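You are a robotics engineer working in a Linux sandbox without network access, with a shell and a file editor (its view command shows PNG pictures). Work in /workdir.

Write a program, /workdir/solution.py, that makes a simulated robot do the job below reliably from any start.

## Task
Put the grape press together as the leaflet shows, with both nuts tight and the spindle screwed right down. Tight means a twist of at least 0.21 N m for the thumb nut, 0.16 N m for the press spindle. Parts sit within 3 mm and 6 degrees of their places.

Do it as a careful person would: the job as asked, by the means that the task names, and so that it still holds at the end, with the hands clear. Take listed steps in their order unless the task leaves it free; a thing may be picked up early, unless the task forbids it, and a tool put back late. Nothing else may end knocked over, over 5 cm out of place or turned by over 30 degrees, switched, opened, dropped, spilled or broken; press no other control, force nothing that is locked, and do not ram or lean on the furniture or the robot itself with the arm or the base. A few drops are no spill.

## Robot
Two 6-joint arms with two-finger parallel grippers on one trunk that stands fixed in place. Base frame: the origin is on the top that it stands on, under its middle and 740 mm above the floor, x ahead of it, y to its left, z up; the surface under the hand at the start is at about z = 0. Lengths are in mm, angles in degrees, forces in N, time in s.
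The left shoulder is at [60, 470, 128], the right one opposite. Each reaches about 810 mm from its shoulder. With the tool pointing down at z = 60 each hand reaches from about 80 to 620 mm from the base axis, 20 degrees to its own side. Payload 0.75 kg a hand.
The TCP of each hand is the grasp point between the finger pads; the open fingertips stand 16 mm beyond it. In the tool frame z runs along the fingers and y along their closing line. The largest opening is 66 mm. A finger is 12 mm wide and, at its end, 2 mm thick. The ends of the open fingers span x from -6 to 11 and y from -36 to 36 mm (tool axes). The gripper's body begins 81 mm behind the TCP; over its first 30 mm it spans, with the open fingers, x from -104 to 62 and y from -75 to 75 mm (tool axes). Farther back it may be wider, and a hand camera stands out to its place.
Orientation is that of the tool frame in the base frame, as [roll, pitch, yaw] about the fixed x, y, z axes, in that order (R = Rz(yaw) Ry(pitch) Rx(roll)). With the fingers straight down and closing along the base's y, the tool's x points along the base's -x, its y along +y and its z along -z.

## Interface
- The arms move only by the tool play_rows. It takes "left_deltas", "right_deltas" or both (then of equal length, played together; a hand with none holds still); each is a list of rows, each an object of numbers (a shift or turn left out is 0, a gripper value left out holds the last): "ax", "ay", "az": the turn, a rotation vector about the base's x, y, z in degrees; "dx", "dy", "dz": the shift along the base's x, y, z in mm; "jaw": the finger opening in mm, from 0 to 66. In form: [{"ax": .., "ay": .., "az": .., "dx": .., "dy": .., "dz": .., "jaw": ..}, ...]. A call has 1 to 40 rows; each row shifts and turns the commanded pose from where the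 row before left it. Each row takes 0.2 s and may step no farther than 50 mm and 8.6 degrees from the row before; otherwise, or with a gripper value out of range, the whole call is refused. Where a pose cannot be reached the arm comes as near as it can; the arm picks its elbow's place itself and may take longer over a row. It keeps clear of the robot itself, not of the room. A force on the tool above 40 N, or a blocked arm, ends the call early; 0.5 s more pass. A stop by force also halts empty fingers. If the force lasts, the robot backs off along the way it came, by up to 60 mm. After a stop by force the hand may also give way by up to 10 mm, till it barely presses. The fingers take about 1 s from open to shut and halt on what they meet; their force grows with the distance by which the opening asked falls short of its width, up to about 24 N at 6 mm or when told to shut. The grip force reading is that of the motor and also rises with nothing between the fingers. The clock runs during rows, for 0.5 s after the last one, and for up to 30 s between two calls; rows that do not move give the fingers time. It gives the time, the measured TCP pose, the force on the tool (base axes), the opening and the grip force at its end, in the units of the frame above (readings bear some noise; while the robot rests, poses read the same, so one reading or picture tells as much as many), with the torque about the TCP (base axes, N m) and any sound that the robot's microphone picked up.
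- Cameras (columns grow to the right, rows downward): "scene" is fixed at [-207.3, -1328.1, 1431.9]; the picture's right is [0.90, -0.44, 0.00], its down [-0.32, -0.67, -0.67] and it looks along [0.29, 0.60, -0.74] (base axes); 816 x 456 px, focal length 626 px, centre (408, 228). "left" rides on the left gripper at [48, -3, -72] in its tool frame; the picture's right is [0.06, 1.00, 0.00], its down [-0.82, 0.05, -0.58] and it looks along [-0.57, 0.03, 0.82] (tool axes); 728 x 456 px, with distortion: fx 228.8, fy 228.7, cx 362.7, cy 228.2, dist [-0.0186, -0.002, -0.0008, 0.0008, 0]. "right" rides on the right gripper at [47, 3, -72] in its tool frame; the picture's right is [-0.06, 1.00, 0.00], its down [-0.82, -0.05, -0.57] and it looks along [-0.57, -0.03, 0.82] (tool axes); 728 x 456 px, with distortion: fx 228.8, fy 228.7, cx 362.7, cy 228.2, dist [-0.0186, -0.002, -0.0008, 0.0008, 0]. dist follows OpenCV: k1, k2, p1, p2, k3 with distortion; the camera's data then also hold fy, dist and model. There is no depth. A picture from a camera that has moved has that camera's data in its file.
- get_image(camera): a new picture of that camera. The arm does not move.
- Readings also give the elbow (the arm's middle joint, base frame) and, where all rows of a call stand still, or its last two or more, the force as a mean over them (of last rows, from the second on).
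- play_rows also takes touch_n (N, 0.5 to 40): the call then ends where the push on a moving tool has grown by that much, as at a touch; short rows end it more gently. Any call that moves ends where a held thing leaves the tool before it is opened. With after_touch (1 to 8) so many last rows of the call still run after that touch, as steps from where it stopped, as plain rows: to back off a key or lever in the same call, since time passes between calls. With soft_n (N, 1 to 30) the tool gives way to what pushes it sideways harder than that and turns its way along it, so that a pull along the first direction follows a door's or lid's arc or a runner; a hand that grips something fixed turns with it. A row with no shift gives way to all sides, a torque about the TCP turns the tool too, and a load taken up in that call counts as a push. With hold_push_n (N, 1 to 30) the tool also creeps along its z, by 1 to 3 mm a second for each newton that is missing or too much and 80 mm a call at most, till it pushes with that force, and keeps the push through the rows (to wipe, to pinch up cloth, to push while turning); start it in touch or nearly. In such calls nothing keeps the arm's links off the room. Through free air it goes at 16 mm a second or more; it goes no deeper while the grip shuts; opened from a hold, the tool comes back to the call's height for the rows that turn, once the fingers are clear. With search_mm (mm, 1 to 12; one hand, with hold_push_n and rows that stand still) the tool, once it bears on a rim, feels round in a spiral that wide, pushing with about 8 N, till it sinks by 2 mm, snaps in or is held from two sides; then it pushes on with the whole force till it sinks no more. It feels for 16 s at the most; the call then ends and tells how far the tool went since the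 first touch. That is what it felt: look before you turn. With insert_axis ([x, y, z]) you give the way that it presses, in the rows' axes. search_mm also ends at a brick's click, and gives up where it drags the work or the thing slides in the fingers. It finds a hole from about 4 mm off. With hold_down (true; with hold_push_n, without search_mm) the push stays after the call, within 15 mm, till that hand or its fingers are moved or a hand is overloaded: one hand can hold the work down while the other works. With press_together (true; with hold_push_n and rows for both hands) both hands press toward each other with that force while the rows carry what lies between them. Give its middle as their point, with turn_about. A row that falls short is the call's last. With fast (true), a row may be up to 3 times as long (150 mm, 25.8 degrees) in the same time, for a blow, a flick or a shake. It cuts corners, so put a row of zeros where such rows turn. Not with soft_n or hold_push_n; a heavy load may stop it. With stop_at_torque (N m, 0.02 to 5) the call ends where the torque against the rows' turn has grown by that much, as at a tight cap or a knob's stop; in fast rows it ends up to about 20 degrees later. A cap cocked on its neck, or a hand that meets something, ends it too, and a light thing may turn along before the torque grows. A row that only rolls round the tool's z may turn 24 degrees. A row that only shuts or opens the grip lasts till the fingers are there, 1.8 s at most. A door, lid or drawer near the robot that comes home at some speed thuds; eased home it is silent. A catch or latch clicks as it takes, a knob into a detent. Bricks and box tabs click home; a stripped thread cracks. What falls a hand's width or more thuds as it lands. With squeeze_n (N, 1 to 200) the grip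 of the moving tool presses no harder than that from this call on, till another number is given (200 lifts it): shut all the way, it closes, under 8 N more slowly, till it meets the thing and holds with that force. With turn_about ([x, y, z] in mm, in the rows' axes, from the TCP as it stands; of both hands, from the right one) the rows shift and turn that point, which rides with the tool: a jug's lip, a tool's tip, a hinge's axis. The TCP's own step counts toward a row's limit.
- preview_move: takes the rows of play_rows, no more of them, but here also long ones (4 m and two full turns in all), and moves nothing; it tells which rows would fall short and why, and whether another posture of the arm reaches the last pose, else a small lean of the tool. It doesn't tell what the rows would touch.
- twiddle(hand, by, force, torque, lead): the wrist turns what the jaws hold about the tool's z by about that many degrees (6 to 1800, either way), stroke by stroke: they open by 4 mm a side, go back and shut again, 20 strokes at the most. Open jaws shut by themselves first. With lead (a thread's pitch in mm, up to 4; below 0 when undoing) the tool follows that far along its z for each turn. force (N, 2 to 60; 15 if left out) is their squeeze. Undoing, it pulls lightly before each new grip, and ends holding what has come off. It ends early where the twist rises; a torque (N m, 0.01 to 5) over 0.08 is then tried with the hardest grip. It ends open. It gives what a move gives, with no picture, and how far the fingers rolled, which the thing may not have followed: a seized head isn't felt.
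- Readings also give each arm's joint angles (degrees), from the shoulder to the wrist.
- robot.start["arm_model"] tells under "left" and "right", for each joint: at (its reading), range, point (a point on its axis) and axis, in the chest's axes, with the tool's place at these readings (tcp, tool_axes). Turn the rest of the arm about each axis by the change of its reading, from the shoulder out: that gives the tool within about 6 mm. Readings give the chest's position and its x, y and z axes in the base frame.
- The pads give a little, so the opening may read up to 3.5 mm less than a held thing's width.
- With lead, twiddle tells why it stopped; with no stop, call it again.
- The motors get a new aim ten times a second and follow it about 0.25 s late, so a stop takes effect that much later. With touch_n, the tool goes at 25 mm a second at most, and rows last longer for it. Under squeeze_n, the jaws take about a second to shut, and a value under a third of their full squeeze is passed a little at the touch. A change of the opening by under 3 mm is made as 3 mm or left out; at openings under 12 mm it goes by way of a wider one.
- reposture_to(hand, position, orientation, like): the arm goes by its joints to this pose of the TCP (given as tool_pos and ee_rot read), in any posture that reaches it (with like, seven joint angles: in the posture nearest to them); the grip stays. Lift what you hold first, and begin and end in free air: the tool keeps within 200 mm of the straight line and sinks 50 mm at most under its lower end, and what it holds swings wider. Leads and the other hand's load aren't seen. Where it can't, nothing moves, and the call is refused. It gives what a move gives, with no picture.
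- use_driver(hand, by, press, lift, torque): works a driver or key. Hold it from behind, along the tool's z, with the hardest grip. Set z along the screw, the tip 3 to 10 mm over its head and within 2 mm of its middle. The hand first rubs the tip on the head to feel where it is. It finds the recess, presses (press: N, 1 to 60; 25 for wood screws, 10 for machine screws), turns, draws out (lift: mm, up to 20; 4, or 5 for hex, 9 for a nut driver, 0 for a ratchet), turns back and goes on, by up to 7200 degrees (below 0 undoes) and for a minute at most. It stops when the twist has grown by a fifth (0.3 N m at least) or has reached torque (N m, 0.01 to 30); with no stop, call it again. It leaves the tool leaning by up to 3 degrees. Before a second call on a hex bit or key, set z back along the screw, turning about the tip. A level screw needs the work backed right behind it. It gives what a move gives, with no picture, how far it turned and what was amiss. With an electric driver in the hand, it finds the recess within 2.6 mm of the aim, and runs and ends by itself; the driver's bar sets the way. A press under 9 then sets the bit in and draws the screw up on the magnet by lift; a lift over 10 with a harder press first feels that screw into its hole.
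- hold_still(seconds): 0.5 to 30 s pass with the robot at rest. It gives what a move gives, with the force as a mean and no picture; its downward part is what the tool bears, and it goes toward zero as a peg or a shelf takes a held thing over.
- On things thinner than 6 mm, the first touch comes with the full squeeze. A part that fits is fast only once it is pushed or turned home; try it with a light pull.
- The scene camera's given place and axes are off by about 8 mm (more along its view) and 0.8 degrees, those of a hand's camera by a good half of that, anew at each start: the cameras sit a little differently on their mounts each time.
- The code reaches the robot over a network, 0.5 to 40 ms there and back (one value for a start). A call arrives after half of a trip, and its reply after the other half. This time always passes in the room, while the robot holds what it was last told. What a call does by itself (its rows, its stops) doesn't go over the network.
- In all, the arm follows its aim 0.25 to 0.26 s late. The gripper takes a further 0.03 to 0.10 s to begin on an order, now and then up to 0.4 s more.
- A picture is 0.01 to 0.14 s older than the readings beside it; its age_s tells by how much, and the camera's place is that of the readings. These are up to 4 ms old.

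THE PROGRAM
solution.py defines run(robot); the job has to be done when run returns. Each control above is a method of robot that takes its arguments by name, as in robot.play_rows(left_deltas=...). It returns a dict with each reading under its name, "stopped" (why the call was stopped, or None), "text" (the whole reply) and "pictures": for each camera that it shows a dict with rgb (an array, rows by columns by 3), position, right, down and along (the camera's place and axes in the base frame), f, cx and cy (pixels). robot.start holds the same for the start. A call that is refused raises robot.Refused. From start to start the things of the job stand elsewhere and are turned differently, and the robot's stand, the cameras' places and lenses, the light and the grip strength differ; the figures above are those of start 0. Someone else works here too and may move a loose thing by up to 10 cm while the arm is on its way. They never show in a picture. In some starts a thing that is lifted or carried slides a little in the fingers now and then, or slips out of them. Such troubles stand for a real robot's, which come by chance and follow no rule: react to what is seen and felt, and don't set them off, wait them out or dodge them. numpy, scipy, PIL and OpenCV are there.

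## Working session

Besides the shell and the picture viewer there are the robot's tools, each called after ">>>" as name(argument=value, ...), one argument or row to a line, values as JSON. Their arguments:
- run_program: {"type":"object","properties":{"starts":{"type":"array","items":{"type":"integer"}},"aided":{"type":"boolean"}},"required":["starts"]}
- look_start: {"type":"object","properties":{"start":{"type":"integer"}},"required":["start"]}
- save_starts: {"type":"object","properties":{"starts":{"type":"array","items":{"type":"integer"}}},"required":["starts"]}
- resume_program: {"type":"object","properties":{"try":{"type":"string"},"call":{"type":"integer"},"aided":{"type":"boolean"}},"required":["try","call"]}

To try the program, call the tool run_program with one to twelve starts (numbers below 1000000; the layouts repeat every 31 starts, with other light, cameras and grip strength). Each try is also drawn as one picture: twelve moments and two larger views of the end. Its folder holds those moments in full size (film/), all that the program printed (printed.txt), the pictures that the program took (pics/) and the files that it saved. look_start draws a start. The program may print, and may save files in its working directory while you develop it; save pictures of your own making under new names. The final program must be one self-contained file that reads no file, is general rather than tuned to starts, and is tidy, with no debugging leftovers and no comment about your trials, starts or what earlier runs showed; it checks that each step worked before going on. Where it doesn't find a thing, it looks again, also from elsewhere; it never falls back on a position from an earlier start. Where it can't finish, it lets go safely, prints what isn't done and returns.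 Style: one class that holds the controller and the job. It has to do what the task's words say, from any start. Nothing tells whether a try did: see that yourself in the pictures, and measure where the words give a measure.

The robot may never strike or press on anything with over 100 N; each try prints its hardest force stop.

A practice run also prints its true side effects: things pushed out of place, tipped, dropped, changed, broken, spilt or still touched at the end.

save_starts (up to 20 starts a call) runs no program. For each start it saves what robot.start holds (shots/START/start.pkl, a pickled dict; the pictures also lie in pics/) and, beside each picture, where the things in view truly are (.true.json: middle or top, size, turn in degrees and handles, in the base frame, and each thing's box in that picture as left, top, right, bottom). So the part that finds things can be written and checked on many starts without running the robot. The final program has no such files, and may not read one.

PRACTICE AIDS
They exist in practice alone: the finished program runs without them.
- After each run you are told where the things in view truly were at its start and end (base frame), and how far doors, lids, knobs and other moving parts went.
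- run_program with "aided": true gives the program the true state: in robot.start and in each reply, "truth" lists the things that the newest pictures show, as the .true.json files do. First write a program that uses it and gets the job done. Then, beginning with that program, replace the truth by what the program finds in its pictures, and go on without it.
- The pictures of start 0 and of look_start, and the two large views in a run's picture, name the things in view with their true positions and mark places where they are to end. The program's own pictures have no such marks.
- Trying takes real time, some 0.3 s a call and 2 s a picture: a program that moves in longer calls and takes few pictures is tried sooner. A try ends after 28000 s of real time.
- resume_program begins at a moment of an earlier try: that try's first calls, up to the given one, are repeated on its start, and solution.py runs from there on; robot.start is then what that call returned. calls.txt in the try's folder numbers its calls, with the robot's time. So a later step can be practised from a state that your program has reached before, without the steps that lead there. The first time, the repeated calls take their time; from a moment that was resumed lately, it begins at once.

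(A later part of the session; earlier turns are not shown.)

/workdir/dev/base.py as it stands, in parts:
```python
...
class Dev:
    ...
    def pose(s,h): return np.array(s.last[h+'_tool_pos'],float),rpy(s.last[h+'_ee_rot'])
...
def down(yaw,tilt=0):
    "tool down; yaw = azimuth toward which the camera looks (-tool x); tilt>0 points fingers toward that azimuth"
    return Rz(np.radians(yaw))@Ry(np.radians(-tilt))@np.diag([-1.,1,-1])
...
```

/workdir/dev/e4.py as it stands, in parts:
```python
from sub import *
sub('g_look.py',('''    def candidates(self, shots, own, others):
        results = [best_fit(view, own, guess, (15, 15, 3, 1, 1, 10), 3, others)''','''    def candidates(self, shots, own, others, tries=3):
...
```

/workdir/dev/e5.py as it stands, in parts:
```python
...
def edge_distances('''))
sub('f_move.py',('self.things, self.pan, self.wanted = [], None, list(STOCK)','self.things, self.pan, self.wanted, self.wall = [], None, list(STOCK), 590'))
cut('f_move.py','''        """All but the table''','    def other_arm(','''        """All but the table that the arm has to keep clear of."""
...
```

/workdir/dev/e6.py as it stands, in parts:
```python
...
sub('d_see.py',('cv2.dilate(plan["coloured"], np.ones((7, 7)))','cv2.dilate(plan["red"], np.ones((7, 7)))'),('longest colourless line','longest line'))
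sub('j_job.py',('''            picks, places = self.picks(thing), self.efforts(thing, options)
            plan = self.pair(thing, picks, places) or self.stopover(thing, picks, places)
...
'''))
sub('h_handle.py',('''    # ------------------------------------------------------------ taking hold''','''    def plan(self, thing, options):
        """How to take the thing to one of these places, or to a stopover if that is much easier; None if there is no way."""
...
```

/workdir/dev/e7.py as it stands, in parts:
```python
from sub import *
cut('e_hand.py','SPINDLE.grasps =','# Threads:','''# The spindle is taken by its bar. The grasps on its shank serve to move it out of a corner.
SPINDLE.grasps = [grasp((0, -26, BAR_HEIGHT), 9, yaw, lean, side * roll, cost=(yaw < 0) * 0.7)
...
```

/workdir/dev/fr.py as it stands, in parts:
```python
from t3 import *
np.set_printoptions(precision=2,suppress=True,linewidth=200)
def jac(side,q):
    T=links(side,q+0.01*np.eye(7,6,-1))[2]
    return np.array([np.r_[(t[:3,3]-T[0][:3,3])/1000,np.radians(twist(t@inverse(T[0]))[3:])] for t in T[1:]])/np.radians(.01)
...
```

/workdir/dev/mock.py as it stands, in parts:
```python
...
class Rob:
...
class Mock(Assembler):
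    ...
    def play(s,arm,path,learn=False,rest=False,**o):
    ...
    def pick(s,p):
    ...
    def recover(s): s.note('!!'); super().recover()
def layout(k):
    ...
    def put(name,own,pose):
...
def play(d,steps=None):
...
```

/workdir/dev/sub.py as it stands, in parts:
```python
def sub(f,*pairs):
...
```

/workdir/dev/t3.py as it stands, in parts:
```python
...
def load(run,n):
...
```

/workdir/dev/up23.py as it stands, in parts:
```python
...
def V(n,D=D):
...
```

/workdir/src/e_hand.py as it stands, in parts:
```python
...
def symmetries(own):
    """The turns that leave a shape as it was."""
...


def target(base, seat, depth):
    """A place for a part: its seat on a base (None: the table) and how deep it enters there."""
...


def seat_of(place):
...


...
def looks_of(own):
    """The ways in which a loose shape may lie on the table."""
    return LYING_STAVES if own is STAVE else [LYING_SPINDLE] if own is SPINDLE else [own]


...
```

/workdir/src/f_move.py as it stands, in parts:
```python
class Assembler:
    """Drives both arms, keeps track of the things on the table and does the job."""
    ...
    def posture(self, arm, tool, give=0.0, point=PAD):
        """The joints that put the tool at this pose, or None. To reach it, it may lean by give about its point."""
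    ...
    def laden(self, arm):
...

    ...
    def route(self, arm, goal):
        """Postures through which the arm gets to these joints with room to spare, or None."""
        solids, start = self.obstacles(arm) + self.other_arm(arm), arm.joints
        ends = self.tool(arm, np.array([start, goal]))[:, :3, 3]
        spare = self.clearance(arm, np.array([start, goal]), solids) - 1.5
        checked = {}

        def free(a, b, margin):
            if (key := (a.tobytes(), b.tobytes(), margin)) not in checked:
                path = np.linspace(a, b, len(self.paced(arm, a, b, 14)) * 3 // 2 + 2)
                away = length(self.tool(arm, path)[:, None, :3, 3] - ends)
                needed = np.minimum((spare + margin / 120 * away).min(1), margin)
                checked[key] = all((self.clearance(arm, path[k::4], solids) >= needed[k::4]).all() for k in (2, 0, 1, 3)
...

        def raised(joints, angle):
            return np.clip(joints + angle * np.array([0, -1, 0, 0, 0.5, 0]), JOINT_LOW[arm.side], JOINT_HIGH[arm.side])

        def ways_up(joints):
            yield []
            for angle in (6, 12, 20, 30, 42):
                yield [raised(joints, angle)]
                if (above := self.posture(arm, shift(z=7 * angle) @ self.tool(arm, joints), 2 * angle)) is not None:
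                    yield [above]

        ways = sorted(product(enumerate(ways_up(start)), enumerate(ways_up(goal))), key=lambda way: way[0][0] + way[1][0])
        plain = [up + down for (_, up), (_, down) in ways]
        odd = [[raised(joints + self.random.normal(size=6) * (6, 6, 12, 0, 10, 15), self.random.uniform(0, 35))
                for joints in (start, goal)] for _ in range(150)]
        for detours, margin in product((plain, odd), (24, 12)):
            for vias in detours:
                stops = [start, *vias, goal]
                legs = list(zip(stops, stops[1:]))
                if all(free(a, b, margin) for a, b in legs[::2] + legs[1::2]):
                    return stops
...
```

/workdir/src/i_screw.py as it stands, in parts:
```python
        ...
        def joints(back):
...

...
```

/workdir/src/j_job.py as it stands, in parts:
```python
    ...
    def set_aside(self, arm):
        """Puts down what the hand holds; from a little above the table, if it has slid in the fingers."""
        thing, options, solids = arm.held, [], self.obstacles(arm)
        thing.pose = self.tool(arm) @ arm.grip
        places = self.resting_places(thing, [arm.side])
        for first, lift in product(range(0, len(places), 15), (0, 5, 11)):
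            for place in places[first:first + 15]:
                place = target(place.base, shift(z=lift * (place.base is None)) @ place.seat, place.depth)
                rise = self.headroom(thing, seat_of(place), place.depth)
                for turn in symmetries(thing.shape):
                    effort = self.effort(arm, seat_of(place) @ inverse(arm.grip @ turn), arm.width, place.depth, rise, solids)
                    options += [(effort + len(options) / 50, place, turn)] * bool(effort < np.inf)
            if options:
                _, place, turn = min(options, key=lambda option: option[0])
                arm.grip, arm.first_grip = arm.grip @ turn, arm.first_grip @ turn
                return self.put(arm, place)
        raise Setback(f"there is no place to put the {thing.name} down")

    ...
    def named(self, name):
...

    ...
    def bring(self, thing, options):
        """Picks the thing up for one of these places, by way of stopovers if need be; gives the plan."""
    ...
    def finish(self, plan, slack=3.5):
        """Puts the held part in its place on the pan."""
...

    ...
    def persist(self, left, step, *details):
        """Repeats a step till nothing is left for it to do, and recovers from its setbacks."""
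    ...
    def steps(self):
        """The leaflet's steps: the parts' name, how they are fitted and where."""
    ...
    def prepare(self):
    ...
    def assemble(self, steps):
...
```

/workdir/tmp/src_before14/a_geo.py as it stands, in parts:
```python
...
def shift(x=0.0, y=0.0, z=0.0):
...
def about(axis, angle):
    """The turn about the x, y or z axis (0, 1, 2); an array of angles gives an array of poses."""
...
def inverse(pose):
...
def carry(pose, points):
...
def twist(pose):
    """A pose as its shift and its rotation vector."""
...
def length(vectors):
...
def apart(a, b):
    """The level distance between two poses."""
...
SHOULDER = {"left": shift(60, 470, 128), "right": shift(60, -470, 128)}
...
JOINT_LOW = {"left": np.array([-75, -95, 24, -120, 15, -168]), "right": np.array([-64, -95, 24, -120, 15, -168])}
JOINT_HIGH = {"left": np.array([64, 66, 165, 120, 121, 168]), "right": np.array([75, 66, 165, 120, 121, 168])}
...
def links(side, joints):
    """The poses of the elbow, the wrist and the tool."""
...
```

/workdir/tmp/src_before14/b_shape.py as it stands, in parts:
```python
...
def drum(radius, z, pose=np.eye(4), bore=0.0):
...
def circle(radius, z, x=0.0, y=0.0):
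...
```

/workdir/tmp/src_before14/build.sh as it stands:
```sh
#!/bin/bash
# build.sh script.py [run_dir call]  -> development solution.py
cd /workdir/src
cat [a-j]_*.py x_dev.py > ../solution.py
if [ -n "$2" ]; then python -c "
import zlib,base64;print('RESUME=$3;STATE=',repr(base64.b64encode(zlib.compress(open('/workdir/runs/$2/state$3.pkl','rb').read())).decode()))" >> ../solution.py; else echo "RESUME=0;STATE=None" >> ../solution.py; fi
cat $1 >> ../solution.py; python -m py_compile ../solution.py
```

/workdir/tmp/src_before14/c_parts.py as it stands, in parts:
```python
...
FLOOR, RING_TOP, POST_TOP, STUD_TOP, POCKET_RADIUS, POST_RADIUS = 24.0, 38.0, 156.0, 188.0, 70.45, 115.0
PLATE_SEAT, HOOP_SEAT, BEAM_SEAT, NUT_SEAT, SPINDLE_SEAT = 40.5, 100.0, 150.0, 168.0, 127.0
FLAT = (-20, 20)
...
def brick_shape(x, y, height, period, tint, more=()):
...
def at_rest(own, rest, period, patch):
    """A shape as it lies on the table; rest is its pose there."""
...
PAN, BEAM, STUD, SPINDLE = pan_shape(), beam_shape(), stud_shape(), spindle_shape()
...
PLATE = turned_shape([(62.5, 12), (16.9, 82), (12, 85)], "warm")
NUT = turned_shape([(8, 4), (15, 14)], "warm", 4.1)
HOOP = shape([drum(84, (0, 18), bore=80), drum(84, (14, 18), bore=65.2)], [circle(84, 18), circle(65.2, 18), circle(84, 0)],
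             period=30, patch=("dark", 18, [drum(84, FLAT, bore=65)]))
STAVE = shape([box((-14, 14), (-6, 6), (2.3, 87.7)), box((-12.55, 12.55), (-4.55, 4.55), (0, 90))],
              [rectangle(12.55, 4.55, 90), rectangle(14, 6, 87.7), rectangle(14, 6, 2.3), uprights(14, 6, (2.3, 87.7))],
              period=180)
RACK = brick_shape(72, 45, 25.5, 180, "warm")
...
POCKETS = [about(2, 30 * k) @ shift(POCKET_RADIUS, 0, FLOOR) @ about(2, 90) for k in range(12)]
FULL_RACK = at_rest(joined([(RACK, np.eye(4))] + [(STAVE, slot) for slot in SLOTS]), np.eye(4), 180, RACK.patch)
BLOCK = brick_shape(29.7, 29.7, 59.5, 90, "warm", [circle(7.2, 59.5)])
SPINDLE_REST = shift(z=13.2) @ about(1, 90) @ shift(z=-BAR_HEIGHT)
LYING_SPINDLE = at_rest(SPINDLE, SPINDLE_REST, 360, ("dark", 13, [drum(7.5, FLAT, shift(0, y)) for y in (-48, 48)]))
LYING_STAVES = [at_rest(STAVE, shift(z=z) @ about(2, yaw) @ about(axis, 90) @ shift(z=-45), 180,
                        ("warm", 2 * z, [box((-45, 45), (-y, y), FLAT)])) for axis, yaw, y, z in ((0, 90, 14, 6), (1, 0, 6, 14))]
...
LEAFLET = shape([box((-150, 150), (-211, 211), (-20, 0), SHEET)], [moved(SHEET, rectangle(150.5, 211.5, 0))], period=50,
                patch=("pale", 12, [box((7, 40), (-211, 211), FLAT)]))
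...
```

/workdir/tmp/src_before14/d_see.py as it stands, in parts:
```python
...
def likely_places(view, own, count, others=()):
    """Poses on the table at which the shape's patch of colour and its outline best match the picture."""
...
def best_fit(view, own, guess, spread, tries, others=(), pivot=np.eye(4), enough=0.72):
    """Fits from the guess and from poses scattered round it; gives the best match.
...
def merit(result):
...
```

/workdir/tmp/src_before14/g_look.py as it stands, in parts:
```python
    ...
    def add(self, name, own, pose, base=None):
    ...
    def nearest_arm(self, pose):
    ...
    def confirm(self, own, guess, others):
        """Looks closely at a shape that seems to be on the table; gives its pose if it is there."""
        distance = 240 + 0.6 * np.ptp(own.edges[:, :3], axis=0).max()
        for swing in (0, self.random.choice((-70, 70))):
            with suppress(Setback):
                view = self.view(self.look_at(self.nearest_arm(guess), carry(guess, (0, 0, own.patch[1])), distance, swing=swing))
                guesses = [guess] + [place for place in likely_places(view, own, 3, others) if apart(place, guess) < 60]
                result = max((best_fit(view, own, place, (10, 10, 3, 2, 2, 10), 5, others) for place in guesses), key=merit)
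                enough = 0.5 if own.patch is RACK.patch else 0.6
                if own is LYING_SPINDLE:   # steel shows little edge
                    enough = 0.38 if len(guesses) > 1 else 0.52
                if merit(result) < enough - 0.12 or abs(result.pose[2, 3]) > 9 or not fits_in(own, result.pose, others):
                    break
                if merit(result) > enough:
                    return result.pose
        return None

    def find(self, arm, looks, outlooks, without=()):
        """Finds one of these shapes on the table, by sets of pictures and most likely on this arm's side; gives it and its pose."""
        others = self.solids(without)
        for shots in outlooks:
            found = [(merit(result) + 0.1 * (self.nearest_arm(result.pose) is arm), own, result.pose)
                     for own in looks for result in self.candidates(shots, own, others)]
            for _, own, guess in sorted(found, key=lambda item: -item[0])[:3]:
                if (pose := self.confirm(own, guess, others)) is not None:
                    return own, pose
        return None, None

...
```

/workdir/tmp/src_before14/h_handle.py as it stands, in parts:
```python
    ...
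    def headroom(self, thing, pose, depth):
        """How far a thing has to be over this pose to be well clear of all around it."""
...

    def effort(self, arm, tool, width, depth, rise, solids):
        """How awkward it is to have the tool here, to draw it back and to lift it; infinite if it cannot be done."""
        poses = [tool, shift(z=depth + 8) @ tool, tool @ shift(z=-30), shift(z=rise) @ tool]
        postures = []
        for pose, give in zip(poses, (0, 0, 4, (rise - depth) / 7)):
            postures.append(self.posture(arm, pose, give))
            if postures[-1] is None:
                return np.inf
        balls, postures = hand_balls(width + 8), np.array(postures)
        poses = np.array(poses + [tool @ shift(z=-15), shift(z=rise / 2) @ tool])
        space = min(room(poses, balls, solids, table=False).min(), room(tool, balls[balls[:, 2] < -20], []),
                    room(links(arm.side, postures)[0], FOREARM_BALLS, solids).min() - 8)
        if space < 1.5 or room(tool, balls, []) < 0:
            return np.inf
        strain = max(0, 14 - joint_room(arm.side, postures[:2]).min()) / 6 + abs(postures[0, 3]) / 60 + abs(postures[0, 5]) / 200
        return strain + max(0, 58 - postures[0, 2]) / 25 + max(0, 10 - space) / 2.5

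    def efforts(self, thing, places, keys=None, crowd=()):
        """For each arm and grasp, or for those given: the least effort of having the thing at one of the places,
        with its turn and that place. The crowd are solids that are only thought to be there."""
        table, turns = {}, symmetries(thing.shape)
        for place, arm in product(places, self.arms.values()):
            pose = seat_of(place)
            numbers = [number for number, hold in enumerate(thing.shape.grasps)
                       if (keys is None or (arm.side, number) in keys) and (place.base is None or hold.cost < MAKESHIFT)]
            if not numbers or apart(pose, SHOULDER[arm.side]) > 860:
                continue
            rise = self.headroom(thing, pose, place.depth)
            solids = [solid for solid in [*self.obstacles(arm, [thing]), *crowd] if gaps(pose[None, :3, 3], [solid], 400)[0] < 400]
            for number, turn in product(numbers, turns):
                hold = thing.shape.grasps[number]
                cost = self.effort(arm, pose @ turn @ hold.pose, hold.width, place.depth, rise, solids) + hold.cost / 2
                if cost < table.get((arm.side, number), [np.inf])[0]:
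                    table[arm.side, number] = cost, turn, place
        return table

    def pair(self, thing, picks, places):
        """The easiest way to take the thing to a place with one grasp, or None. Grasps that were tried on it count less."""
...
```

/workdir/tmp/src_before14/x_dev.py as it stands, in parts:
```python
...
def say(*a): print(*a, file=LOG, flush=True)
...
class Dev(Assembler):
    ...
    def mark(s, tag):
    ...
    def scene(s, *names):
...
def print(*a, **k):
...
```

```bash
cd /workdir/dev; cat > fr2.py <<'EOF'
from fr import *
rows=[]
for run in sorted(glob.glob('/workdir/runs/04[2-8]_*')):
    try: J=pickle.load(open(run+'/joints.pkl','rb'))
    except Exception: continue
    for k,j in enumerate(J):
        if j['held'] not in('beam',): continue
        side=j['side']; tau=jac(side,j['q'])@np.r_[j['F'],j['T']]; z=links(side,j['q'])[2][2,3]
        rows.append((j['q'][2],apart(links(side,j['q'])[2],SHOULDER[side]),z,*(j['q']-j['q0'])[1:3],*(j['a']-j['q'])[1:3],tau[1],tau[2],length(np.array(j['F'])),j['ok'],len(j['aims'])))
        if not j['ok'] or length(np.array(j['F']))>27: print(run[-11:],j['n'],np.array(rows[-1],float),j['F'])
R=np.array(rows,float); free=R[(R[:,2]>185)|((R[:,2]>35)&(R[:,2]<140))]
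for s1,s2 in product((-1,0,1),repeat=2):
    m=(np.sign(free[:,3])*(abs(free[:,3])>.3)==s1)&(np.sign(free[:,4])*(abs(free[:,4])>.3)==s2)&(free[:,1]>450)
    if m.sum(): print(s1,s2,m.sum(),'tau1',np.percentile(free[m,7],(10,50,90)),'tau2',np.percentile(free[m,8],(10,50,90)))
EOF
python fr2.py | cut -c1-200
```

```text
/042_start4 667 [ 33.67 568.27 196.3    6.99 -13.83  -1.6   -2.16  11.26   9.61  31.63   1.     5.  ] [-9.9, 19.2, -23.1]
/042_start4 670 [ 44.63 567.29 193.    -5.02  10.96  -5.94   1.18   1.86  -4.68  32.7    1.     1.  ] [17.2, -27.8, 0.8]
/042_start4 676 [ 58.48 559.03 209.    -5.42  11.7   -4.36   0.65   3.1   -3.73  28.46   1.     1.  ] [18.6, -21.5, -1.4]
/042_start4 677 [ 59.66 556.48 210.2   -0.76   1.17  -4.21   0.25   3.59  -3.85  30.46   1.     1.  ] [20.1, -22.8, -2.0]
/042_start4 678 [ 60.27 554.33 211.4   -0.49   0.61  -4.05   0.23   3.07  -3.99  29.59   1.     1.  ] [20.5, -21.3, -1.3]
/042_start4 679 [ 60.59 553.48 211.    -0.15   0.32  -3.91  -0.     2.54  -4.38  29.72   1.     1.  ] [20.2, -21.8, -0.1]
/042_start4 682 [ 60.66 553.72 213.2   -0.17   0.46  -3.66  -0.37   2.45  -4.23  28.86   1.     1.  ] [19.9, -20.9, 0.1]
/042_start4 683 [ 60.71 553.58 213.2   -0.03   0.05  -3.62  -0.43   3.74  -3.22  28.32   1.     1.  ] [19.9, -20.0, -2.5]
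/042_start4 691 [ 60.98 554.84 208.    -0.1    0.33  -3.96  -0.05   3.48  -3.49  28.9    1.     1.  ] [20.1, -20.6, -2.6]
/042_start4 707 [ 61.08 554.38 208.5   -0.69   0.65  -3.6   -0.45   3.05  -3.76  28.71   1.     1.  ] [19.1, -21.4, -1.3]
/042_start4 716 [ 60.91 554.06 212.4    0.     0.22  -3.72  -0.32   3.13  -3.61  28.48   1.     1.  ] [19.3, -20.9, -1.3]
/042_start4 717 [ 60.97 553.92 212.4   -0.03   0.05  -3.68  -0.38   3.13  -3.57  28.21   1.     1.  ] [18.9, -20.9, -1.3]
/042_start4 718 [ 61.   553.78 212.5   -0.03   0.03  -3.66  -0.39   3.46  -3.09  27.04   1.     1.  ] [18.4, -19.7, -2.1]
042_start43 592 [ 44.79 601.54  48.    -1.25   3.38   0.     0.     4.21   5.01  15.3    0.    19.  ] [-5.2, -13.6, -4.7]
042_start43 597 [ 30.   605.34 122.6   -0.59   0.04   0.     0.     0.06  -1.59  11.96   0.    35.  ] [3.3, 11.5, 0.1]
042_start43 600 [ 30.74 597.98 120.3   -0.44   1.01   0.     0.     1.31   0.86   1.94   0.    35.  ] [-0.1, -0.4, -1.9]
042_start43 603 [ 31.26 584.2  120.1   -0.44   0.58   0.     0.     0.47  -1.19  10.34   0.    36.  ] [3.8, 9.6, -0.6]
042_start43 606 [ 32.1  567.36 152.3   -3.89   0.97   0.     0.     3.38   3.71  13.3    0.    34.  ] [-4.8, -10.8, -6.1]
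042_start43 609 [ 33.28 556.55 148.5   -0.43   1.79   0.     0.     4.01   4.24  16.01   0.    30.  ] [-5.0, -13.0, -7.9]
042_start43 612 [ 35.58 543.08 166.3   -3.04   2.17   0.     0.     4.65   4.47  16.12   0.    33.  ] [-5.2, -11.7, -9.8]
042_start43 642 [ 62.75 491.69 190.7   -0.87   1.72   2.63   0.66 -16.51 -10.93  34.71   1.     9.  ] [0.5, 2.7, 34.6]
042_start43 643 [ 51.83 492.32 196.4    5.96 -10.92  -2.17  -1.88  11.42  10.78  34.42   1.     5.  ] [-13.3, -16.7, -27.0]
042_start43 663 [ 53.9  494.53 201.6    0.    -0.21  -6.17  -1.95  13.69   8.52  28.63   1.     1.  ] [-6.6, 3.0, -27.7]
042_start43 666 [ 53.89 494.97 202.3    0.06  -0.15  -6.2   -1.92  12.83   7.31  27.16   1.     1.  ] [-6.3, 6.9, -25.5]
042_start43 667 [ 53.8  495.33 202.6    0.02  -0.08  -6.15  -1.88  13.3    8.4   28.29   1.     1.  ] [-7.3, 2.7, -27.2]
042_start43 676 [ 54.97 494.77 207.4   -0.04   0.03  -5.26  -1.68  12.29   9.    27.85   1.     1.  ] [-9.1, -2.5, -26.2]
042_start43 677 [ 54.85 494.77 207.9    0.02  -0.13  -5.32  -1.57  13.75  10.06  31.07   1.     1.  ] [-9.5, -3.3, -29.4]
/043_start9 638 [ 38.44 632.96  21.4   -0.18   2.55   0.     0.     4.39   5.    16.26   0.    36.  ] [-10.1, -12.1, -4.0]
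/043_start9 643 [ 31.24 615.47  29.9   -1.77   7.05   0.     0.     1.32   0.55   2.71   0.    73.  ] [0.5, 1.5, -2.2]
044_start13 655 [ 49.17 581.38 210.9    4.92 -10.24  -1.55  -2.29   9.11   9.3   27.63   1.     5.  ] [-13.8, 14.3, -19.2]
044_start13 658 [ 51.3  581.62 214.5   -1.05   2.13  -4.4    0.03   3.66  -3.24  29.48   1.     1.  ] [16.3, -24.5, -1.8]
044_start13 659 [ 51.39 581.27 215.    -0.08   0.09  -5.21   0.54   4.91  -2.4   29.17   1.     1.  ] [14.1, -25.1, -4.7]
044_start13 660 [ 52.19 580.55 213.5   -0.26   0.8    0.     0.     1.44   1.49   4.7    0.     1.  ] [-2.6, 2.1, -3.3]
044_start13 661 [ 52.08 580.67 214.4   -0.02  -0.1   -5.54   0.49   7.02  -1.19  31.     1.     1.  ] [14.3, -26.4, -7.7]
044_start13 662 [ 51.89 580.84 215.8   -0.03  -0.19  -5.84   0.68   5.35  -3.24  35.45   1.     1.  ] [18.2, -30.2, -3.7]
044_start13 663 [ 51.76 580.89 216.2    0.03  -0.13  -6.02   0.88   7.33  -1.32  32.75   1.     1.  ] [15.4, -27.8, -7.9]
044_start13 664 [ 51.8  580.91 216.9   -0.08   0.03  -5.9    0.89   7.08  -2.41  37.06   1.     1.  ] [19.0, -31.1, -6.7]
044_start13 665 [ 51.87 580.81 217.2   -0.04   0.08   0.     0.     2.41   2.42   7.6    0.     1.  ] [-4.0, 3.4, -5.5]
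044_start13 666 [ 51.78 581.03 218.     0.02  -0.1   -5.92   1.08   7.43  -1.22  32.85   1.     1.  ] [14.7, -28.3, -7.9]
044_start13 667 [ 51.76 581.13 218.5   -0.02  -0.02  -5.84   1.18   6.18  -2.91  37.36   1.     1.  ] [15.8, -33.5, -4.9]
044_start13 668 [ 51.89 581.13 218.2   -0.05   0.14   0.     0.     1.79   1.84   5.8    0.     1.  ] [-3.0, 2.8, -4.1]
044_start13 669 [ 53.02 580.65 214.8   -0.23   1.13   0.     0.     2.44   2.22   6.66   0.     1.  ] [-3.7, 1.9, -5.2]
044_start13 672 [ 57.26 582.27 211.3   -1.41   4.24   0.     0.     2.61   2.62   7.65   0.     1.  ] [-3.9, 3.3, -5.7]
044_start13 673 [ 56.9  581.76 212.7    0.05  -0.36  -6.91   1.67   8.51  -0.49  32.43   1.     1.  ] [13.0, -27.6, -11.0]
044_start13 674 [ 56.92 581.64 213.1   -0.05   0.02   0.     0.     2.32   2.02   6.02   0.     1.  ] [-3.0, 1.5, -5.0]
044_start13 675 [ 57.47 581.29 212.8   -0.21   0.55   0.     0.     1.96   1.58   4.28   0.     1.  ] [-1.3, 1.2, -3.9]
044_start13 676 [ 57.85 581.06 212.6   -0.16   0.38   0.     0.     1.71   1.37   3.91   0.     1.  ] [-1.6, 0.7, -3.5]
044_start13 677 [ 57.9  580.9  212.9   -0.05   0.05   0.     0.     1.45   0.84   2.97   0.     1.  ] [-0.6, -0.8, -2.8]
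044_start13 678 [ 57.57 580.93 214.9    0.03  -0.33  -6.5    0.33  10.68   2.02  29.82   1.     1.  ] [9.5, -23.9, -15.1]
044_start13 679 [ 58.1  580.9  212.9   -0.08   0.53   0.     0.     2.72   2.81   8.4    0.     1.  ] [-4.6, 3.5, -6.1]
044_start13 680 [ 57.79 581.59 214.8    0.03  -0.31  -6.5    0.29   9.    -1.08  36.74   1.     1.  ] [17.6, -30.6, -10.2]
044_start13 681 [ 57.98 581.16 214.2   -0.07   0.19   0.     0.     3.03   2.16   6.23   0.     1.  ] [-1.6, 0.5, -6.0]
044_start13 682 [ 58.19 581.02 213.7   -0.05   0.2    0.     0.     2.16   2.04   6.05   0.     1.  ] [-2.8, 2.4, -4.8]
044_start13 683 [ 58.11 580.88 214.6   -0.    -0.08  -6.44   1.09   8.72  -0.09  31.36   1.     1.  ] [12.6, -26.4, -11.3]
044_start13 686 [ 59.9  580.88 213.2   -0.71   1.79   0.     0.     4.44   4.93  14.58   0.     1.  ] [-8.8, 6.1, -9.9]
044_start13 687 [ 66.09 581.45 210.4   -2.66   6.19   0.     0.     2.22   2.03   5.63   0.     1.  ] [-2.4, 1.7, -4.8]
044_start13 688 [ 66.66 581.28 210.    -0.24   0.57   0.     0.     1.88   2.06   5.8    0.     1.  ] [-3.2, 2.4, -4.2]
044_start13 689 [ 66.62 581.28 210.6   -0.02  -0.04  -6.97   1.18   9.27  -1.05  35.95   1.     1.  ] [16.6, -29.5, -12.1]
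044_start13 690 [ 66.54 580.98 211.    -0.02  -0.08  -6.91   1.25   9.67  -0.73  36.03   1.     1.  ] [16.5, -29.4, -12.7]
044_start13 691 [ 66.54 580.84 211.3   -0.03  -0.    -6.82   1.18   9.36  -1.28  37.23   1.     1.  ] [17.8, -30.5, -11.8]
044_start13 692 [ 66.61 580.75 211.7   -0.07   0.07  -6.74   1.07   9.6   -0.84  36.12   1.     1.  ] [17.5, -29.1, -12.3]
044_start13 693 [ 66.59 580.64 212.    -0.02  -0.02  -6.73   1.07   8.65  -2.04  38.2    1.     1.  ] [18.2, -32.0, -10.2]
044_start13 694 [ 66.62 580.58 212.4   -0.07   0.03  -6.64   0.99   8.79  -1.34  35.61   1.     1.  ] [16.7, -29.5, -10.9]
044_start13 695 [ 66.52 580.67 212.8    0.01  -0.1   -6.68   1.07   9.61  -0.87  36.54   1.     1.  ] [17.0, -30.0, -12.1]
044_start13 696 [ 66.47 580.62 213.2   -0.02  -0.05  -6.64   1.07   9.23  -0.98  35.66   1.     1.  ] [17.0, -29.2, -11.4]
044_start13 697 [ 66.77 580.84 213.7   -0.14   0.29   0.     0.     1.81   2.36   7.5    0.     1.  ] [-5.3, 2.8, -4.5]
044_start13 701 [ 65.31 579.31 220.6    2.97  -7.48  -1.44  -1.41  12.4   11.08  28.11   1.     5.  ] [-12.7, 5.8, -24.4]
044_start13 704 [ 73.47 577.52 222.3   -3.57   8.16  -6.31   1.09   5.21  -5.09  38.72   1.     1.  ] [23.2, -30.9, -2.5]
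044_start13 705 [ 73.65 577.02 222.3   -0.12   0.19   0.     0.     1.02   1.59   4.56   0.     1.  ] [-2.7, 2.7, -2.5]
044_start13 706 [ 74.06 575.88 222.7   -0.29   0.41   0.     0.     1.98   1.63   4.25   0.     1.  ] [-1.7, 0.0, -3.9]
044_start13 707 [ 73.92 575.79 225.3   -0.16  -0.14  -5.96   0.16   9.27   0.52  29.37   1.     1.  ] [13.7, -23.2, -11.7]
044_start13 708 [ 73.82 575.88 225.8   -0.    -0.1   -5.91   0.28   9.22   0.12  30.72   1.     1.  ] [15.0, -24.4, -11.1]
044_start13 709 [ 73.8  576.01 226.3   -0.03  -0.02  -5.85   0.8    8.04  -1.01  31.04   1.     1.  ] [15.4, -25.3, -9.3]
044_start13 710 [ 73.73 576.12 227.1   -0.01  -0.08  -5.86   0.9    8.64  -0.44  31.09   1.     1.  ] [14.0, -25.7, -10.5]
044_start13 711 [ 73.76 576.06 227.6   -0.05   0.04  -5.78   0.87   7.13  -3.34  37.55   1.     1.  ] [20.1, -31.1, -6.2]
044_start13 712 [ 73.87 575.93 227.6   -0.07   0.11  -5.72   0.81   7.34  -3.24  38.02   1.     1.  ] [19.3, -32.1, -6.5]
044_start13 713 [ 73.88 575.79 227.8   -0.03   0.01  -5.73   0.84   7.47  -3.11  37.77   1.     1.  ] [19.9, -31.4, -6.7]
044_start13 714 [ 73.87 575.7  228.    -0.02  -0.01  -5.71   0.84   7.27  -3.14  37.11   1.     1.  ] [20.3, -30.4, -6.4]
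044_start13 715 [ 73.92 575.48 228.2   -0.06   0.04  -5.64   0.79   8.27  -0.72  30.83   1.     1.  ] [14.3, -25.5, -9.8]
044_start13 718 [ 77.42 576.79 223.1   -0.52   3.5   -6.14   1.04   6.12  -3.5   34.27   1.     1.  ] [21.4, -26.3, -5.0]
044_start13 719 [ 77.74 576.47 223.    -0.12   0.32  -6.01   0.64   6.85  -3.04  34.69   1.     1.  ] [24.0, -24.3, -6.1]
044_start13 720 [ 77.95 575.96 222.9   -0.12   0.21  -5.98   0.55   7.03  -2.76  34.19   1.     1.  ] [23.6, -23.9, -6.4]
044_start13 721 [ 78.11 575.91 223.    -0.08   0.16  -5.94   0.41   6.03  -4.27  36.96   1.     1.  ] [25.8, -26.1, -4.4]
044_start13 722 [ 78.1  575.8  223.    -0.02  -0.    -5.98   0.41   7.58  -3.25  37.9    1.     1.  ] [25.4, -27.3, -6.8]
044_start13 723 [ 78.25 575.75 223.2   -0.09   0.15  -5.89   0.26   7.66  -2.96  36.93   1.     1.  ] [24.4, -26.8, -7.1]
044_start13 724 [ 78.22 575.7  223.5   -0.01  -0.03  -5.94   0.27   8.14  -1.64  33.2    1.     1.  ] [21.3, -23.9, -8.8]
044_start13 725 [ 78.21 575.63 223.8   -0.03  -0.01  -5.9    0.29   8.48  -1.55  34.01   1.     1.  ] [21.5, -24.7, -9.2]
044_start13 726 [ 78.19 575.41 224.7   -0.05  -0.03  -5.83   0.29   9.1    0.31  29.39   1.     1.  ] [14.3, -22.8, -11.8]
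044_start13 727 [ 78.16 575.36 225.2   -0.01  -0.02  -5.78   0.32   9.1   -0.47  32.18   1.     1.  ] [16.8, -25.1, -11.1]
044_start13 728 [ 78.09 575.61 225.7    0.02  -0.07  -5.75   0.38   9.05   0.19  29.43   1.     1.  ] [15.6, -22.1, -11.6]
044_start13 729 [ 78.18 575.31 226.5   -0.12   0.08  -5.62   0.29   9.37   0.35  30.12   1.     1.  ] [15.0, -23.2, -12.0]
044_start13 733 [ 78.1  575.91 237.    -0.01  -0.04  -4.62   0.52   7.72  -0.29  27.23   1.     1.  ] [13.7, -21.9, -8.6]
044_start13 734 [ 77.96 576.04 237.7    0.04  -0.14  -4.67   0.72   8.04  -0.    27.41   1.     1.  ] [12.7, -22.4, -9.4]
044_start13 735 [ 78.12 576.09 238.2   -0.1    0.16  -4.56   0.6    7.42  -1.21  29.92   1.     1.  ] [14.7, -24.9, -7.7]
044_start13 736 [ 78.05 576.   238.4    0.01  -0.06  -4.57   0.88   7.71  -0.31  27.57   1.     1.  ] [12.1, -23.0, -9.2]
044_start13 737 [ 78.07 575.83 238.6   -0.03   0.01  -4.54   0.91   7.2   -1.05  28.77   1.     1.  ] [13.1, -24.4, -7.8]
044_start13 738 [ 78.11 575.53 238.9   -0.07   0.04  -4.47   0.88   7.18  -0.94  28.32   1.     1.  ] [12.6, -24.1, -7.9]
044_start13 739 [ 78.13 575.38 239.1   -0.01   0.03  -4.47   0.89   7.09  -1.7   30.97   1.     1.  ] [14.5, -26.4, -7.2]
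044_start13 740 [ 78.23 575.16 239.3   -0.09   0.1   -4.38   0.77   6.89  -1.67  30.26   1.     1.  ] [13.8, -26.0, -7.0]
044_start13 741 [ 78.27 575.09 239.7   -0.04   0.03  -4.34   0.77   7.2   -1.    28.74   1.     1.  ] [12.4, -24.7, -7.9]
044_start13 742 [ 78.28 574.92 239.9   -0.03   0.01  -4.3    0.75   7.35  -0.61  27.83   1.     1.  ] [11.6, -23.9, -8.3]
044_start13 743 [ 78.3  574.7  240.2   -0.05   0.02  -4.26   0.72   7.19  -0.71  27.48   1.     1.  ] [12.1, -23.3, -8.1]
/044_start5 786 [ 28.32 505.87 201.5    0.53  -1.19   0.     0.     3.64   2.25   7.42   0.     1.  ] [-1.2, 1.8, -7.1]
/044_start5 787 [ 26.73 506.62 202.6    0.72  -1.58   0.     0.     4.72   3.8   14.6    0.     1.  ] [-7.3, 6.9, -10.6]
/044_start5 788 [ 21.87 507.27 205.2    2.29  -4.86   0.     0.     4.25   3.32  14.64   0.     1.  ] [-6.8, 8.0, -10.2]
/044_start5 789 [ 27.73 505.04 206.4   -3.25   5.85  -5.9    0.44  16.3    8.54  32.24   1.     1.  ] [-1.5, 0.6, -32.2]
/044_start5 790 [ 27.23 505.72 207.     0.19  -0.49  -5.45  -0.52  18.    10.36  36.41   1.     1.  ] [-4.7, 5.4, -35.7]
/044_start5 792 [ 30.25 505.79 202.1   -0.63   2.06   0.     0.    -4.27  -3.87  14.59   0.     1.  ] [7.5, -7.9, 9.7]
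/044_start5 794 [ 30.15 505.67 205.1   -0.44   0.87  -5.13  -0.82   6.31  -1.15  32.97   1.     1.  ] [21.6, -24.1, -6.3]
/044_start5 798 [ 29.14 505.88 207.4    0.29  -1.01  -2.77   0.68  12.05   8.32  30.78   1.     1.  ] [-11.0, 10.9, -26.6]
/044_start5 799 [ 29.79 507.92 205.4   -0.16   0.65   0.     0.     3.27   2.22   7.79   0.     8.  ] [-2.0, 3.0, -6.9]
/044_start5 801 [ 30.8  504.61 204.    -0.54   1.31   0.     0.     0.14  -0.93   7.99   0.    58.  ] [5.5, -5.6, 1.5]
/044_start5 804 [ 30.54 507.93 204.4   -0.29   0.39   0.     0.     0.59  -0.44   6.62   0.     8.  ] [4.8, -4.5, 0.7]
/044_start5 806 [ 31.09 505.46 205.6   -0.46   0.56   0.     0.     2.45   0.82   5.43   0.    62.  ] [2.5, -3.2, -3.6]
/044_start5 809 [ 18.37 498.9  283.    -1.83 -13.64   0.     0.     1.     1.07   5.83   0.     9.  ] [-2.7, 3.8, -3.5]
/045_start4 1040 [ 50.77 569.93 175.6    5.71 -11.33   0.     0.     2.55   0.61   6.44   0.    10.  ] [3.2, -3.9, -4.0]
/045_start4 1041 [ 50.58 569.23 175.5    0.06  -0.19   0.     0.     2.39   1.02   4.85   0.     4.  ] [2.1, -1.2, -4.2]
/045_start4 1042 [ 50.76 568.16 175.6   -0.14   0.18   0.     0.     1.98   0.68   4.52   0.     4.  ] [2.7, -1.7, -3.2]
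/045_start4 1044 [ 50.41 567.69 176.1    0.03   0.1    0.     0.     2.91   1.61   5.39   0.     4.  ] [1.4, 0.0, -5.2]
/046_start4 691 [ 39.14 566.9  200.6   -0.03   0.37  -0.82  -0.96   3.4    6.89  31.04   1.     8.  ] [-17.5, 23.6, -10.0]
/046_start4 756 [ 30.5  574.45 199.5    0.04   0.39  -1.52  -0.7    6.01   7.75  32.98   1.     8.  ] [-15.0, 25.6, -14.4]
/046_start4 761 [ 29.8  575.97 192.4    0.51  -0.58  -1.62  -0.04   5.76   7.22  30.95   1.     8.  ] [-15.4, 23.2, -13.5]
/046_start4 807 [ 23.85 577.66 225.2   -1.51   0.42   0.     0.    -0.9   -0.96   3.89   0.     4.  ] [2.6, -2.1, 2.0]
047_start14 593 [ 32.34 549.37 186.5   -0.02   0.85  -0.87  -1.2    4.43   7.    34.12   1.     8.  ] [-13.7, 28.9, -11.9]
/048_start4 183 [ 37.   571.15 200.2    0.07   0.4   -0.96  -0.7    4.01   6.44  27.64   1.     8.  ] [-14.8, 20.8, -10.6]
/048_start4 185 [ 37.22 566.72 197.3   -0.05   0.24  -0.83  -0.9    2.93   6.77  31.89   1.     8.  ] [-17.0, 25.5, -8.8]
-1 -1 34 tau1 [1.4  4.4  5.27] tau2 [-0.97  2.43  3.79]
-1 0 70 tau1 [1.26 3.1  5.04] tau2 [-2.31  0.23  2.28]
-1 1 181 tau1 [-0.15  0.92  2.84] tau2 [-4.07 -3.22 -0.96]
0 -1 103 tau1 [-2.28  3.76  6.91] tau2 [-1.03  2.66  5.27]
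0 0 647 tau1 [-3.22  1.98  7.22] tau2 [-2.76  0.46  4.18]
0 1 155 tau1 [-3.95  0.82  3.1 ] tau2 [-4.01 -1.94  2.41]
1 -1 144 tau1 [-1.39  2.33  5.01] tau2 [-0.81  3.84  6.02]
1 0 130 tau1 [-2.58  0.32  2.43] tau2 [-1.33  1.62  4.41]
1 1 29 tau1 [-2.69  0.07  2.18] tau2 [-1.14  0.39  2.73]
```

```bash
cd /workdir; cd dev; python - <<'EOF'
from sub import *
sub('f_move.py',("""        def raised(joints, angle):
            return np.clip(joints + angle * np.array([0, -1, 0, 0, 0.5, 0]), JOINT_LOW[arm.side], JOINT_HIGH[arm.side])

        def ways_up(joints):
            yield []
""","""        def raised(joints, angle, bend=0.0, wrist=0.5):
            return np.clip(joints + (0, -angle, bend, 0, wrist * (angle - bend), 0), JOINT_LOW[arm.side], JOINT_HIGH[arm.side])

        def ways_up(joints):
            if self.laden(arm) and (bend := 47 - joints[2]) > 7:
                for angle in 0.55 * bend + np.array((4, 10, 18)):
                    yield [raised(joints, angle + 2, -1.2, 1), raised(joints, angle, bend, 1)]
            yield []
"""),
("plain = [up + down for (_, up), (_, down) in ways]","plain = [up + down[::-1] for (_, up), (_, down) in ways]"),
('''        """Postures through which the arm gets to these joints with room to spare, or None."""
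''','''        """Postures through which the arm gets to these joints with room to spare, or None.

        Where a laden arm is stretched, shoulder and elbow turn the same way, or their friction reads as a force that stops it."""
'''),
("""        ways = sorted(product(enumerate(ways_up(start)), enumerate(ways_up(goal))), key=lambda way: way[0][0] + way[1][0])
""","""        ways = sorted(product(enumerate(ways_up(start)), enumerate(ways_up(goal))), key=lambda way: way[0][0] + way[1][0])
"""))
sub('h_handle.py',("def effort(self, arm, tool, width, depth, rise, solids):","def effort(self, arm, tool, width, depth, rise, solids, heavy):"),
("        return strain + max(0, 58 - postures[0, 2]) / 25 + max(0, 10 - space) / 2.5","        stretch = max(0, 58 - postures[0, 2]) / 25 + heavy * max(0, 42 - postures[0, 2]) / 4\n        return strain + stretch + max(0, 10 - space) / 2.5"),
("""            rise = self.headroom(thing, pose, place.depth)
            solids = [solid""","""            rise, heavy = self.headroom(thing, pose, place.depth), thing.shape is BEAM and place.base is None
            solids = [solid"""),
("place.depth, rise, solids) + hold.cost / 2","place.depth, rise, solids, heavy) + hold.cost / 2"))
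sub('j_job.py',("""                    effort = self.effort(arm, seat_of(place) @ inverse(arm.grip @ turn), arm.width, place.depth, rise, solids)
""","""                    tool = seat_of(place) @ inverse(arm.grip @ turn)
                    effort = self.effort(arm, tool, arm.width, place.depth, rise, solids, thing.shape is BEAM)
"""))
sub('c_parts.py',("""LYING_SPINDLE = at_rest(SPINDLE, SPINDLE_REST, 360, ("dark", 13, [drum(7.5, FLAT, shift(0, y)) for y in (-48, 48)]))
""","""KNOBS = [drum(7.5, FLAT, shift(0, y)) for y in (-48, 48)]
LYING_SPINDLE = at_rest(SPINDLE, SPINDLE_REST, 360, ("dark", 13, KNOBS))
UPRIGHT_SPINDLE = at_rest(SPINDLE, shift(z=7.5), 180, ("dark", 77, KNOBS))   # its hub rests on the block
"""),
("""BLOCK = brick_shape(29.7, 29.7, 59.5, 90, "warm", [circle(7.2, 59.5)])
""","""BLOCK = brick_shape(29.7, 29.7, 59.5, 90, "warm", [circle(7.2, 59.5)])
"""))
sub('e_hand.py',("[LYING_SPINDLE] if own is SPINDLE","[LYING_SPINDLE, UPRIGHT_SPINDLE] if own is SPINDLE"))
sub('g_look.py',("enough = 0.5 if own.patch is RACK.patch else 0.6","enough = 0.5 if own.patch is RACK.patch or own is UPRIGHT_SPINDLE else 0.6"))
EOF
cat > up2.py <<'EOF'
from up23 import *
import sys
# candidates for both spindle looks in the right arm's survey pictures and close-ups
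for run in sorted(glob.glob('/workdir/runs/049_*')):
    fs=sorted(glob.glob(run+'/pics/*_right.json'),key=lambda f:int(f.split('/')[-1].split('_')[0]))[1:5]
    out={}
    for name,own in (('L',LYING_SPINDLE),('U',UPRIGHT_SPINDLE)):
        rs=[best_fit(v,own,g,(15,15,8,3,3,10),3) for f in fs for v in [V(f.split('/')[-1][:-5],run+'/pics/')] for g in likely_places(v,own,3)]
        out[name]=[(round(merit(r),2),*r.pose[:2,3].round().astype(int).tolist()) for r in sorted(rs,key=merit,reverse=True)[:3] if r.pose is not None]
    print(run[-2:],str(out).replace('np.float64',''),flush=True)
EOF
python up2.py
```

```text
16 {'L': [((0.55), 332, -621), ((0.43), 351, -363), ((0.36), 331, -615)], 'U': [((0.46), 219, 52), ((0.46), 315, -562), ((0.44), 340, -361)]}
17 {'L': [((0.71), 407, -364), ((0.69), 407, -381), ((0.46), 275, -285)], 'U': [((0.44), 296, -363), ((0.43), 255, -289), ((0.42), 420, -152)]}
18 {'L': [((0.6), 130, -237), ((0.48), 226, -143), ((0.48), 573, 206)], 'U': [((0.42), 124, -241), ((0.37), 277, -151), ((0.36), 207, -157)]}
19 {'L': [((0.65), 328, -646), ((0.6), 327, -651), ((0.39), 335, -652)], 'U': [((0.39), 470, -245), ((0.38), -2, -79), ((0.36), 426, 126)]}
20 {'L': [((0.41), 441, 199), ((0.4), 3, 89), ((0.4), 477, 93)], 'U': [((0.44), 296, -206), ((0.41), 362, -190), ((0.38), 230, -178)]}
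21 {'L': [((0.58), 140, -242), ((0.48), 527, -566), ((0.39), 386, 138)], 'U': [((0.43), 287, -222), ((0.41), 294, -232), ((0.41), 696, -23)]}
22 {'L': [((0.64), 229, -584), ((0.33), 422, 159), ((0.3), 485, 238)], 'U': [((0.44), 391, 107), ((0.43), 394, 139), ((0.41), 296, -175)]}
23 {'L': [((0.43), 538, -165), ((0.4), 555, -175), ((0.38), 358, -185)], 'U': [((0.73), 251, -506), ((0.45), 483, -192), ((0.44), 469, -234)]}
24 {'L': [((0.69), 88, -288), ((0.47), 88, -286), ((0.36), 461, 30)], 'U': [((0.42), 351, -311), ((0.39), 379, 54), ((0.39), 279, -162)]}
25 {'L': [((0.72), 146, -278), ((0.71), 140, -280), ((0.4), 457, 32)], 'U': [((0.43), 272, -178), ((0.37), 322, -56), ((0.36), 443, -16)]}
```

```bash
cd /workdir/dev; python - <<'EOF'
from sub import *
sub('c_parts.py',("""UPRIGHT_SPINDLE = at_rest(SPINDLE, shift(z=7.5), 180, ("dark", 77, KNOBS))   # its hub rests on the block
""","""UPRIGHT_SPINDLE = at_rest(SPINDLE, shift(z=7.5), 180, ("dark", 77, KNOBS))
del UPRIGHT_SPINDLE.solids[:2]   # its hub rests on the block, and its shank may be in there
"""))
sub('g_look.py',("""                enough = 0.5 if own.patch is RACK.patch or own is UPRIGHT_SPINDLE else 0.6
""","""                enough = 0.5 if own.patch is RACK.patch else 0.53 if own is UPRIGHT_SPINDLE else 0.6
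"""),
("""            found = [(merit(result) + 0.1 * (self.nearest_arm(result.pose) is arm), own, result.pose)
""","""            found = [(merit(result) + 0.1 * (self.nearest_arm(result.pose) is arm) - 0.1 * (own is UPRIGHT_SPINDLE), own, result.pose)
"""))
EOF
cat > ../src/s6.py <<'EOF'
MOST_TRIES = 4
def script(d):
    d.prepare(); d.mark('stock'); CUR.n = 1
    for t in d.things:
        if t.name != 'stave': say('thing', t.name, twist(t.pose))
    nuts = d.named('thumb nut'); near = [n for n in nuts if apart(n.pose, SHOULDER['left']) < 150]; steps = d.steps()
    def set_on(name, holes, top):
        thing = d.named(name)[0]
        d.persist(lambda: thing.base is not d.pan, d.fit_screw, name, holes, top)
    if near:
        d.assemble(steps[4:5])
        for n in nuts:
            if n is not near[0]: n.name = 'other nut'
        set_on('thumb nut', (min((-115, 115), key=lambda x: carry(d.pan.pose, (x, 0, 0))[1]),), STUD_TOP)
        return
    hoop, beam = d.named('hoop')[0], d.named('beam')[0]
    def hoop_on():
        p = d.bring(hoop, [target(d.pan, shift(z=38), 0)]); d.put(p.arm, p.place); hoop.firm = True
    d.persist(lambda: not hoop.firm, hoop_on); d.mark('hoop')
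    stop = target(None, shift(433, 100) @ about(2, -81), 0); seat = target(d.pan, shift(z=BEAM_SEAT), STUD_TOP - BEAM_SEAT)
    def to_stop():
        picks = d.picks(beam); p = d.pair(beam, picks, d.efforts(beam, [stop], picks)); d.pick(p); d.put(p.arm, p.place)
    d.persist(lambda: apart(beam.pose, stop.seat) > 10, to_stop); d.mark('stopover')
    def forced():
        picks, places = d.picks(beam), d.efforts(beam, [seat])
        say('picks', {k: round(v[0], 1) for k, v in picks.items()}, 'places', {k: round(v[0], 1) for k, v in places.items()})
        keys = [k for k in picks if k in places and k[0] == 'right']; key = ('right', 7) if ('right', 7) in keys else keys[0]
        p = d.pair(beam, {key: picks[key]}, places); d.pick(p); return p
    def plain(arm, goal):
        d.laden = lambda a: False
        try: return Assembler.route(d, arm, goal)
        finally: del d.laden
    def hover(p, tag, n):
        for k in range(n):
            try: d.hover(p.arm, p.place); say('HOVER', tag, 'ok', k); return True
            except Setback as e: say('HOVER', tag, 'failed', e, p.arm.joints)
    p = forced(); ok = hover(p, 'stair', 3)
    if ok:
        beam.pose = beam.pose; back = target(None, stop.seat @ p.turn, 0)
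        back = min((target(None, stop.seat @ t, 0) for t in symmetries(BEAM)), key=lambda b: d.posture(p.arm, b.seat @ inverse(p.arm.grip)) is None)
        try:
            d.put(p.arm, back); d.mark('back')
            p = forced(); d.route = plain
            try: ok = hover(p, 'plain', 3)
            finally: del d.route
            ok = ok or hover(p, 'stair', 3)
        except Setback as e: say('SETBACK', e); ok = False
    if ok: d.finish(p)
    else: d.recover()
    d.assemble(steps[4:5])
    set_on('spindle', (0,), BEAM_SEAT + 28); d.scene('spindle', 'bar', 'pan')
EOF
cd ../src; ./build.sh s6.py; cd ../dev; cat > n23.py <<'EOF'
from mock import *
def make(sp=shift(266,-523,7.5)@about(2,0)):
    d=layout(5); d.mishaps=(Setback,Rob.Refused); d.lever=lambda arm:(True,.5)
    d.things[:]=[d.pan]; d.pan.pose=shift(290,-152)@about(2,-178); d.wall=590
    for a in d.arms.values(): a.calibration=np.zeros(21)
    def on(n,o,seat): d.add(n,o,d.pan.pose@seat,d.pan)
    for p in POCKETS: on('stave',STAVE,p)
    on('hoop',HOOP,shift(z=100)); on('pressing plate',PLATE,shift(z=40.5))
    d.add('rack',RACK,shift(264,150)@about(2,-90)); d.add('rack',RACK,shift(298,-356)@about(2,-91)); d.add('leaflet',LEAFLET,shift(575,-40))
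    d.add('beam',BEAM,shift(545,250)@about(2,-10)); d.add('block',BLOCK,shift(229,-529)@about(2,8)); d.add('spindle',SPINDLE,sp).rest=shift(z=7.5)
    d.add('thumb nut',NUT,shift(130,60)); d.add('thumb nut',NUT,shift(300,270))
    return d
if __name__=='__main__':
    for sp in (shift(266,-523,7.5),shift(229,-529,7.5)@about(2,60)):
        d=make(sp); print(play(d,d.steps()[4:]))
EOF
python n23.py | grep -v '^The\|^Fitted'
```

```text
OK 7s bea.l32/0:6> bea.r32/30:6 thu.r30/30:4 Sr0 thu.l30/36:6 Sr0 spi.r9/52:2 Sr0
OK 7s bea.l32/0:6> bea.r32/30:6 thu.r30/30:4 Sr0 thu.l30/36:6 Sr0 spi.r9/52:4 Sr0
```

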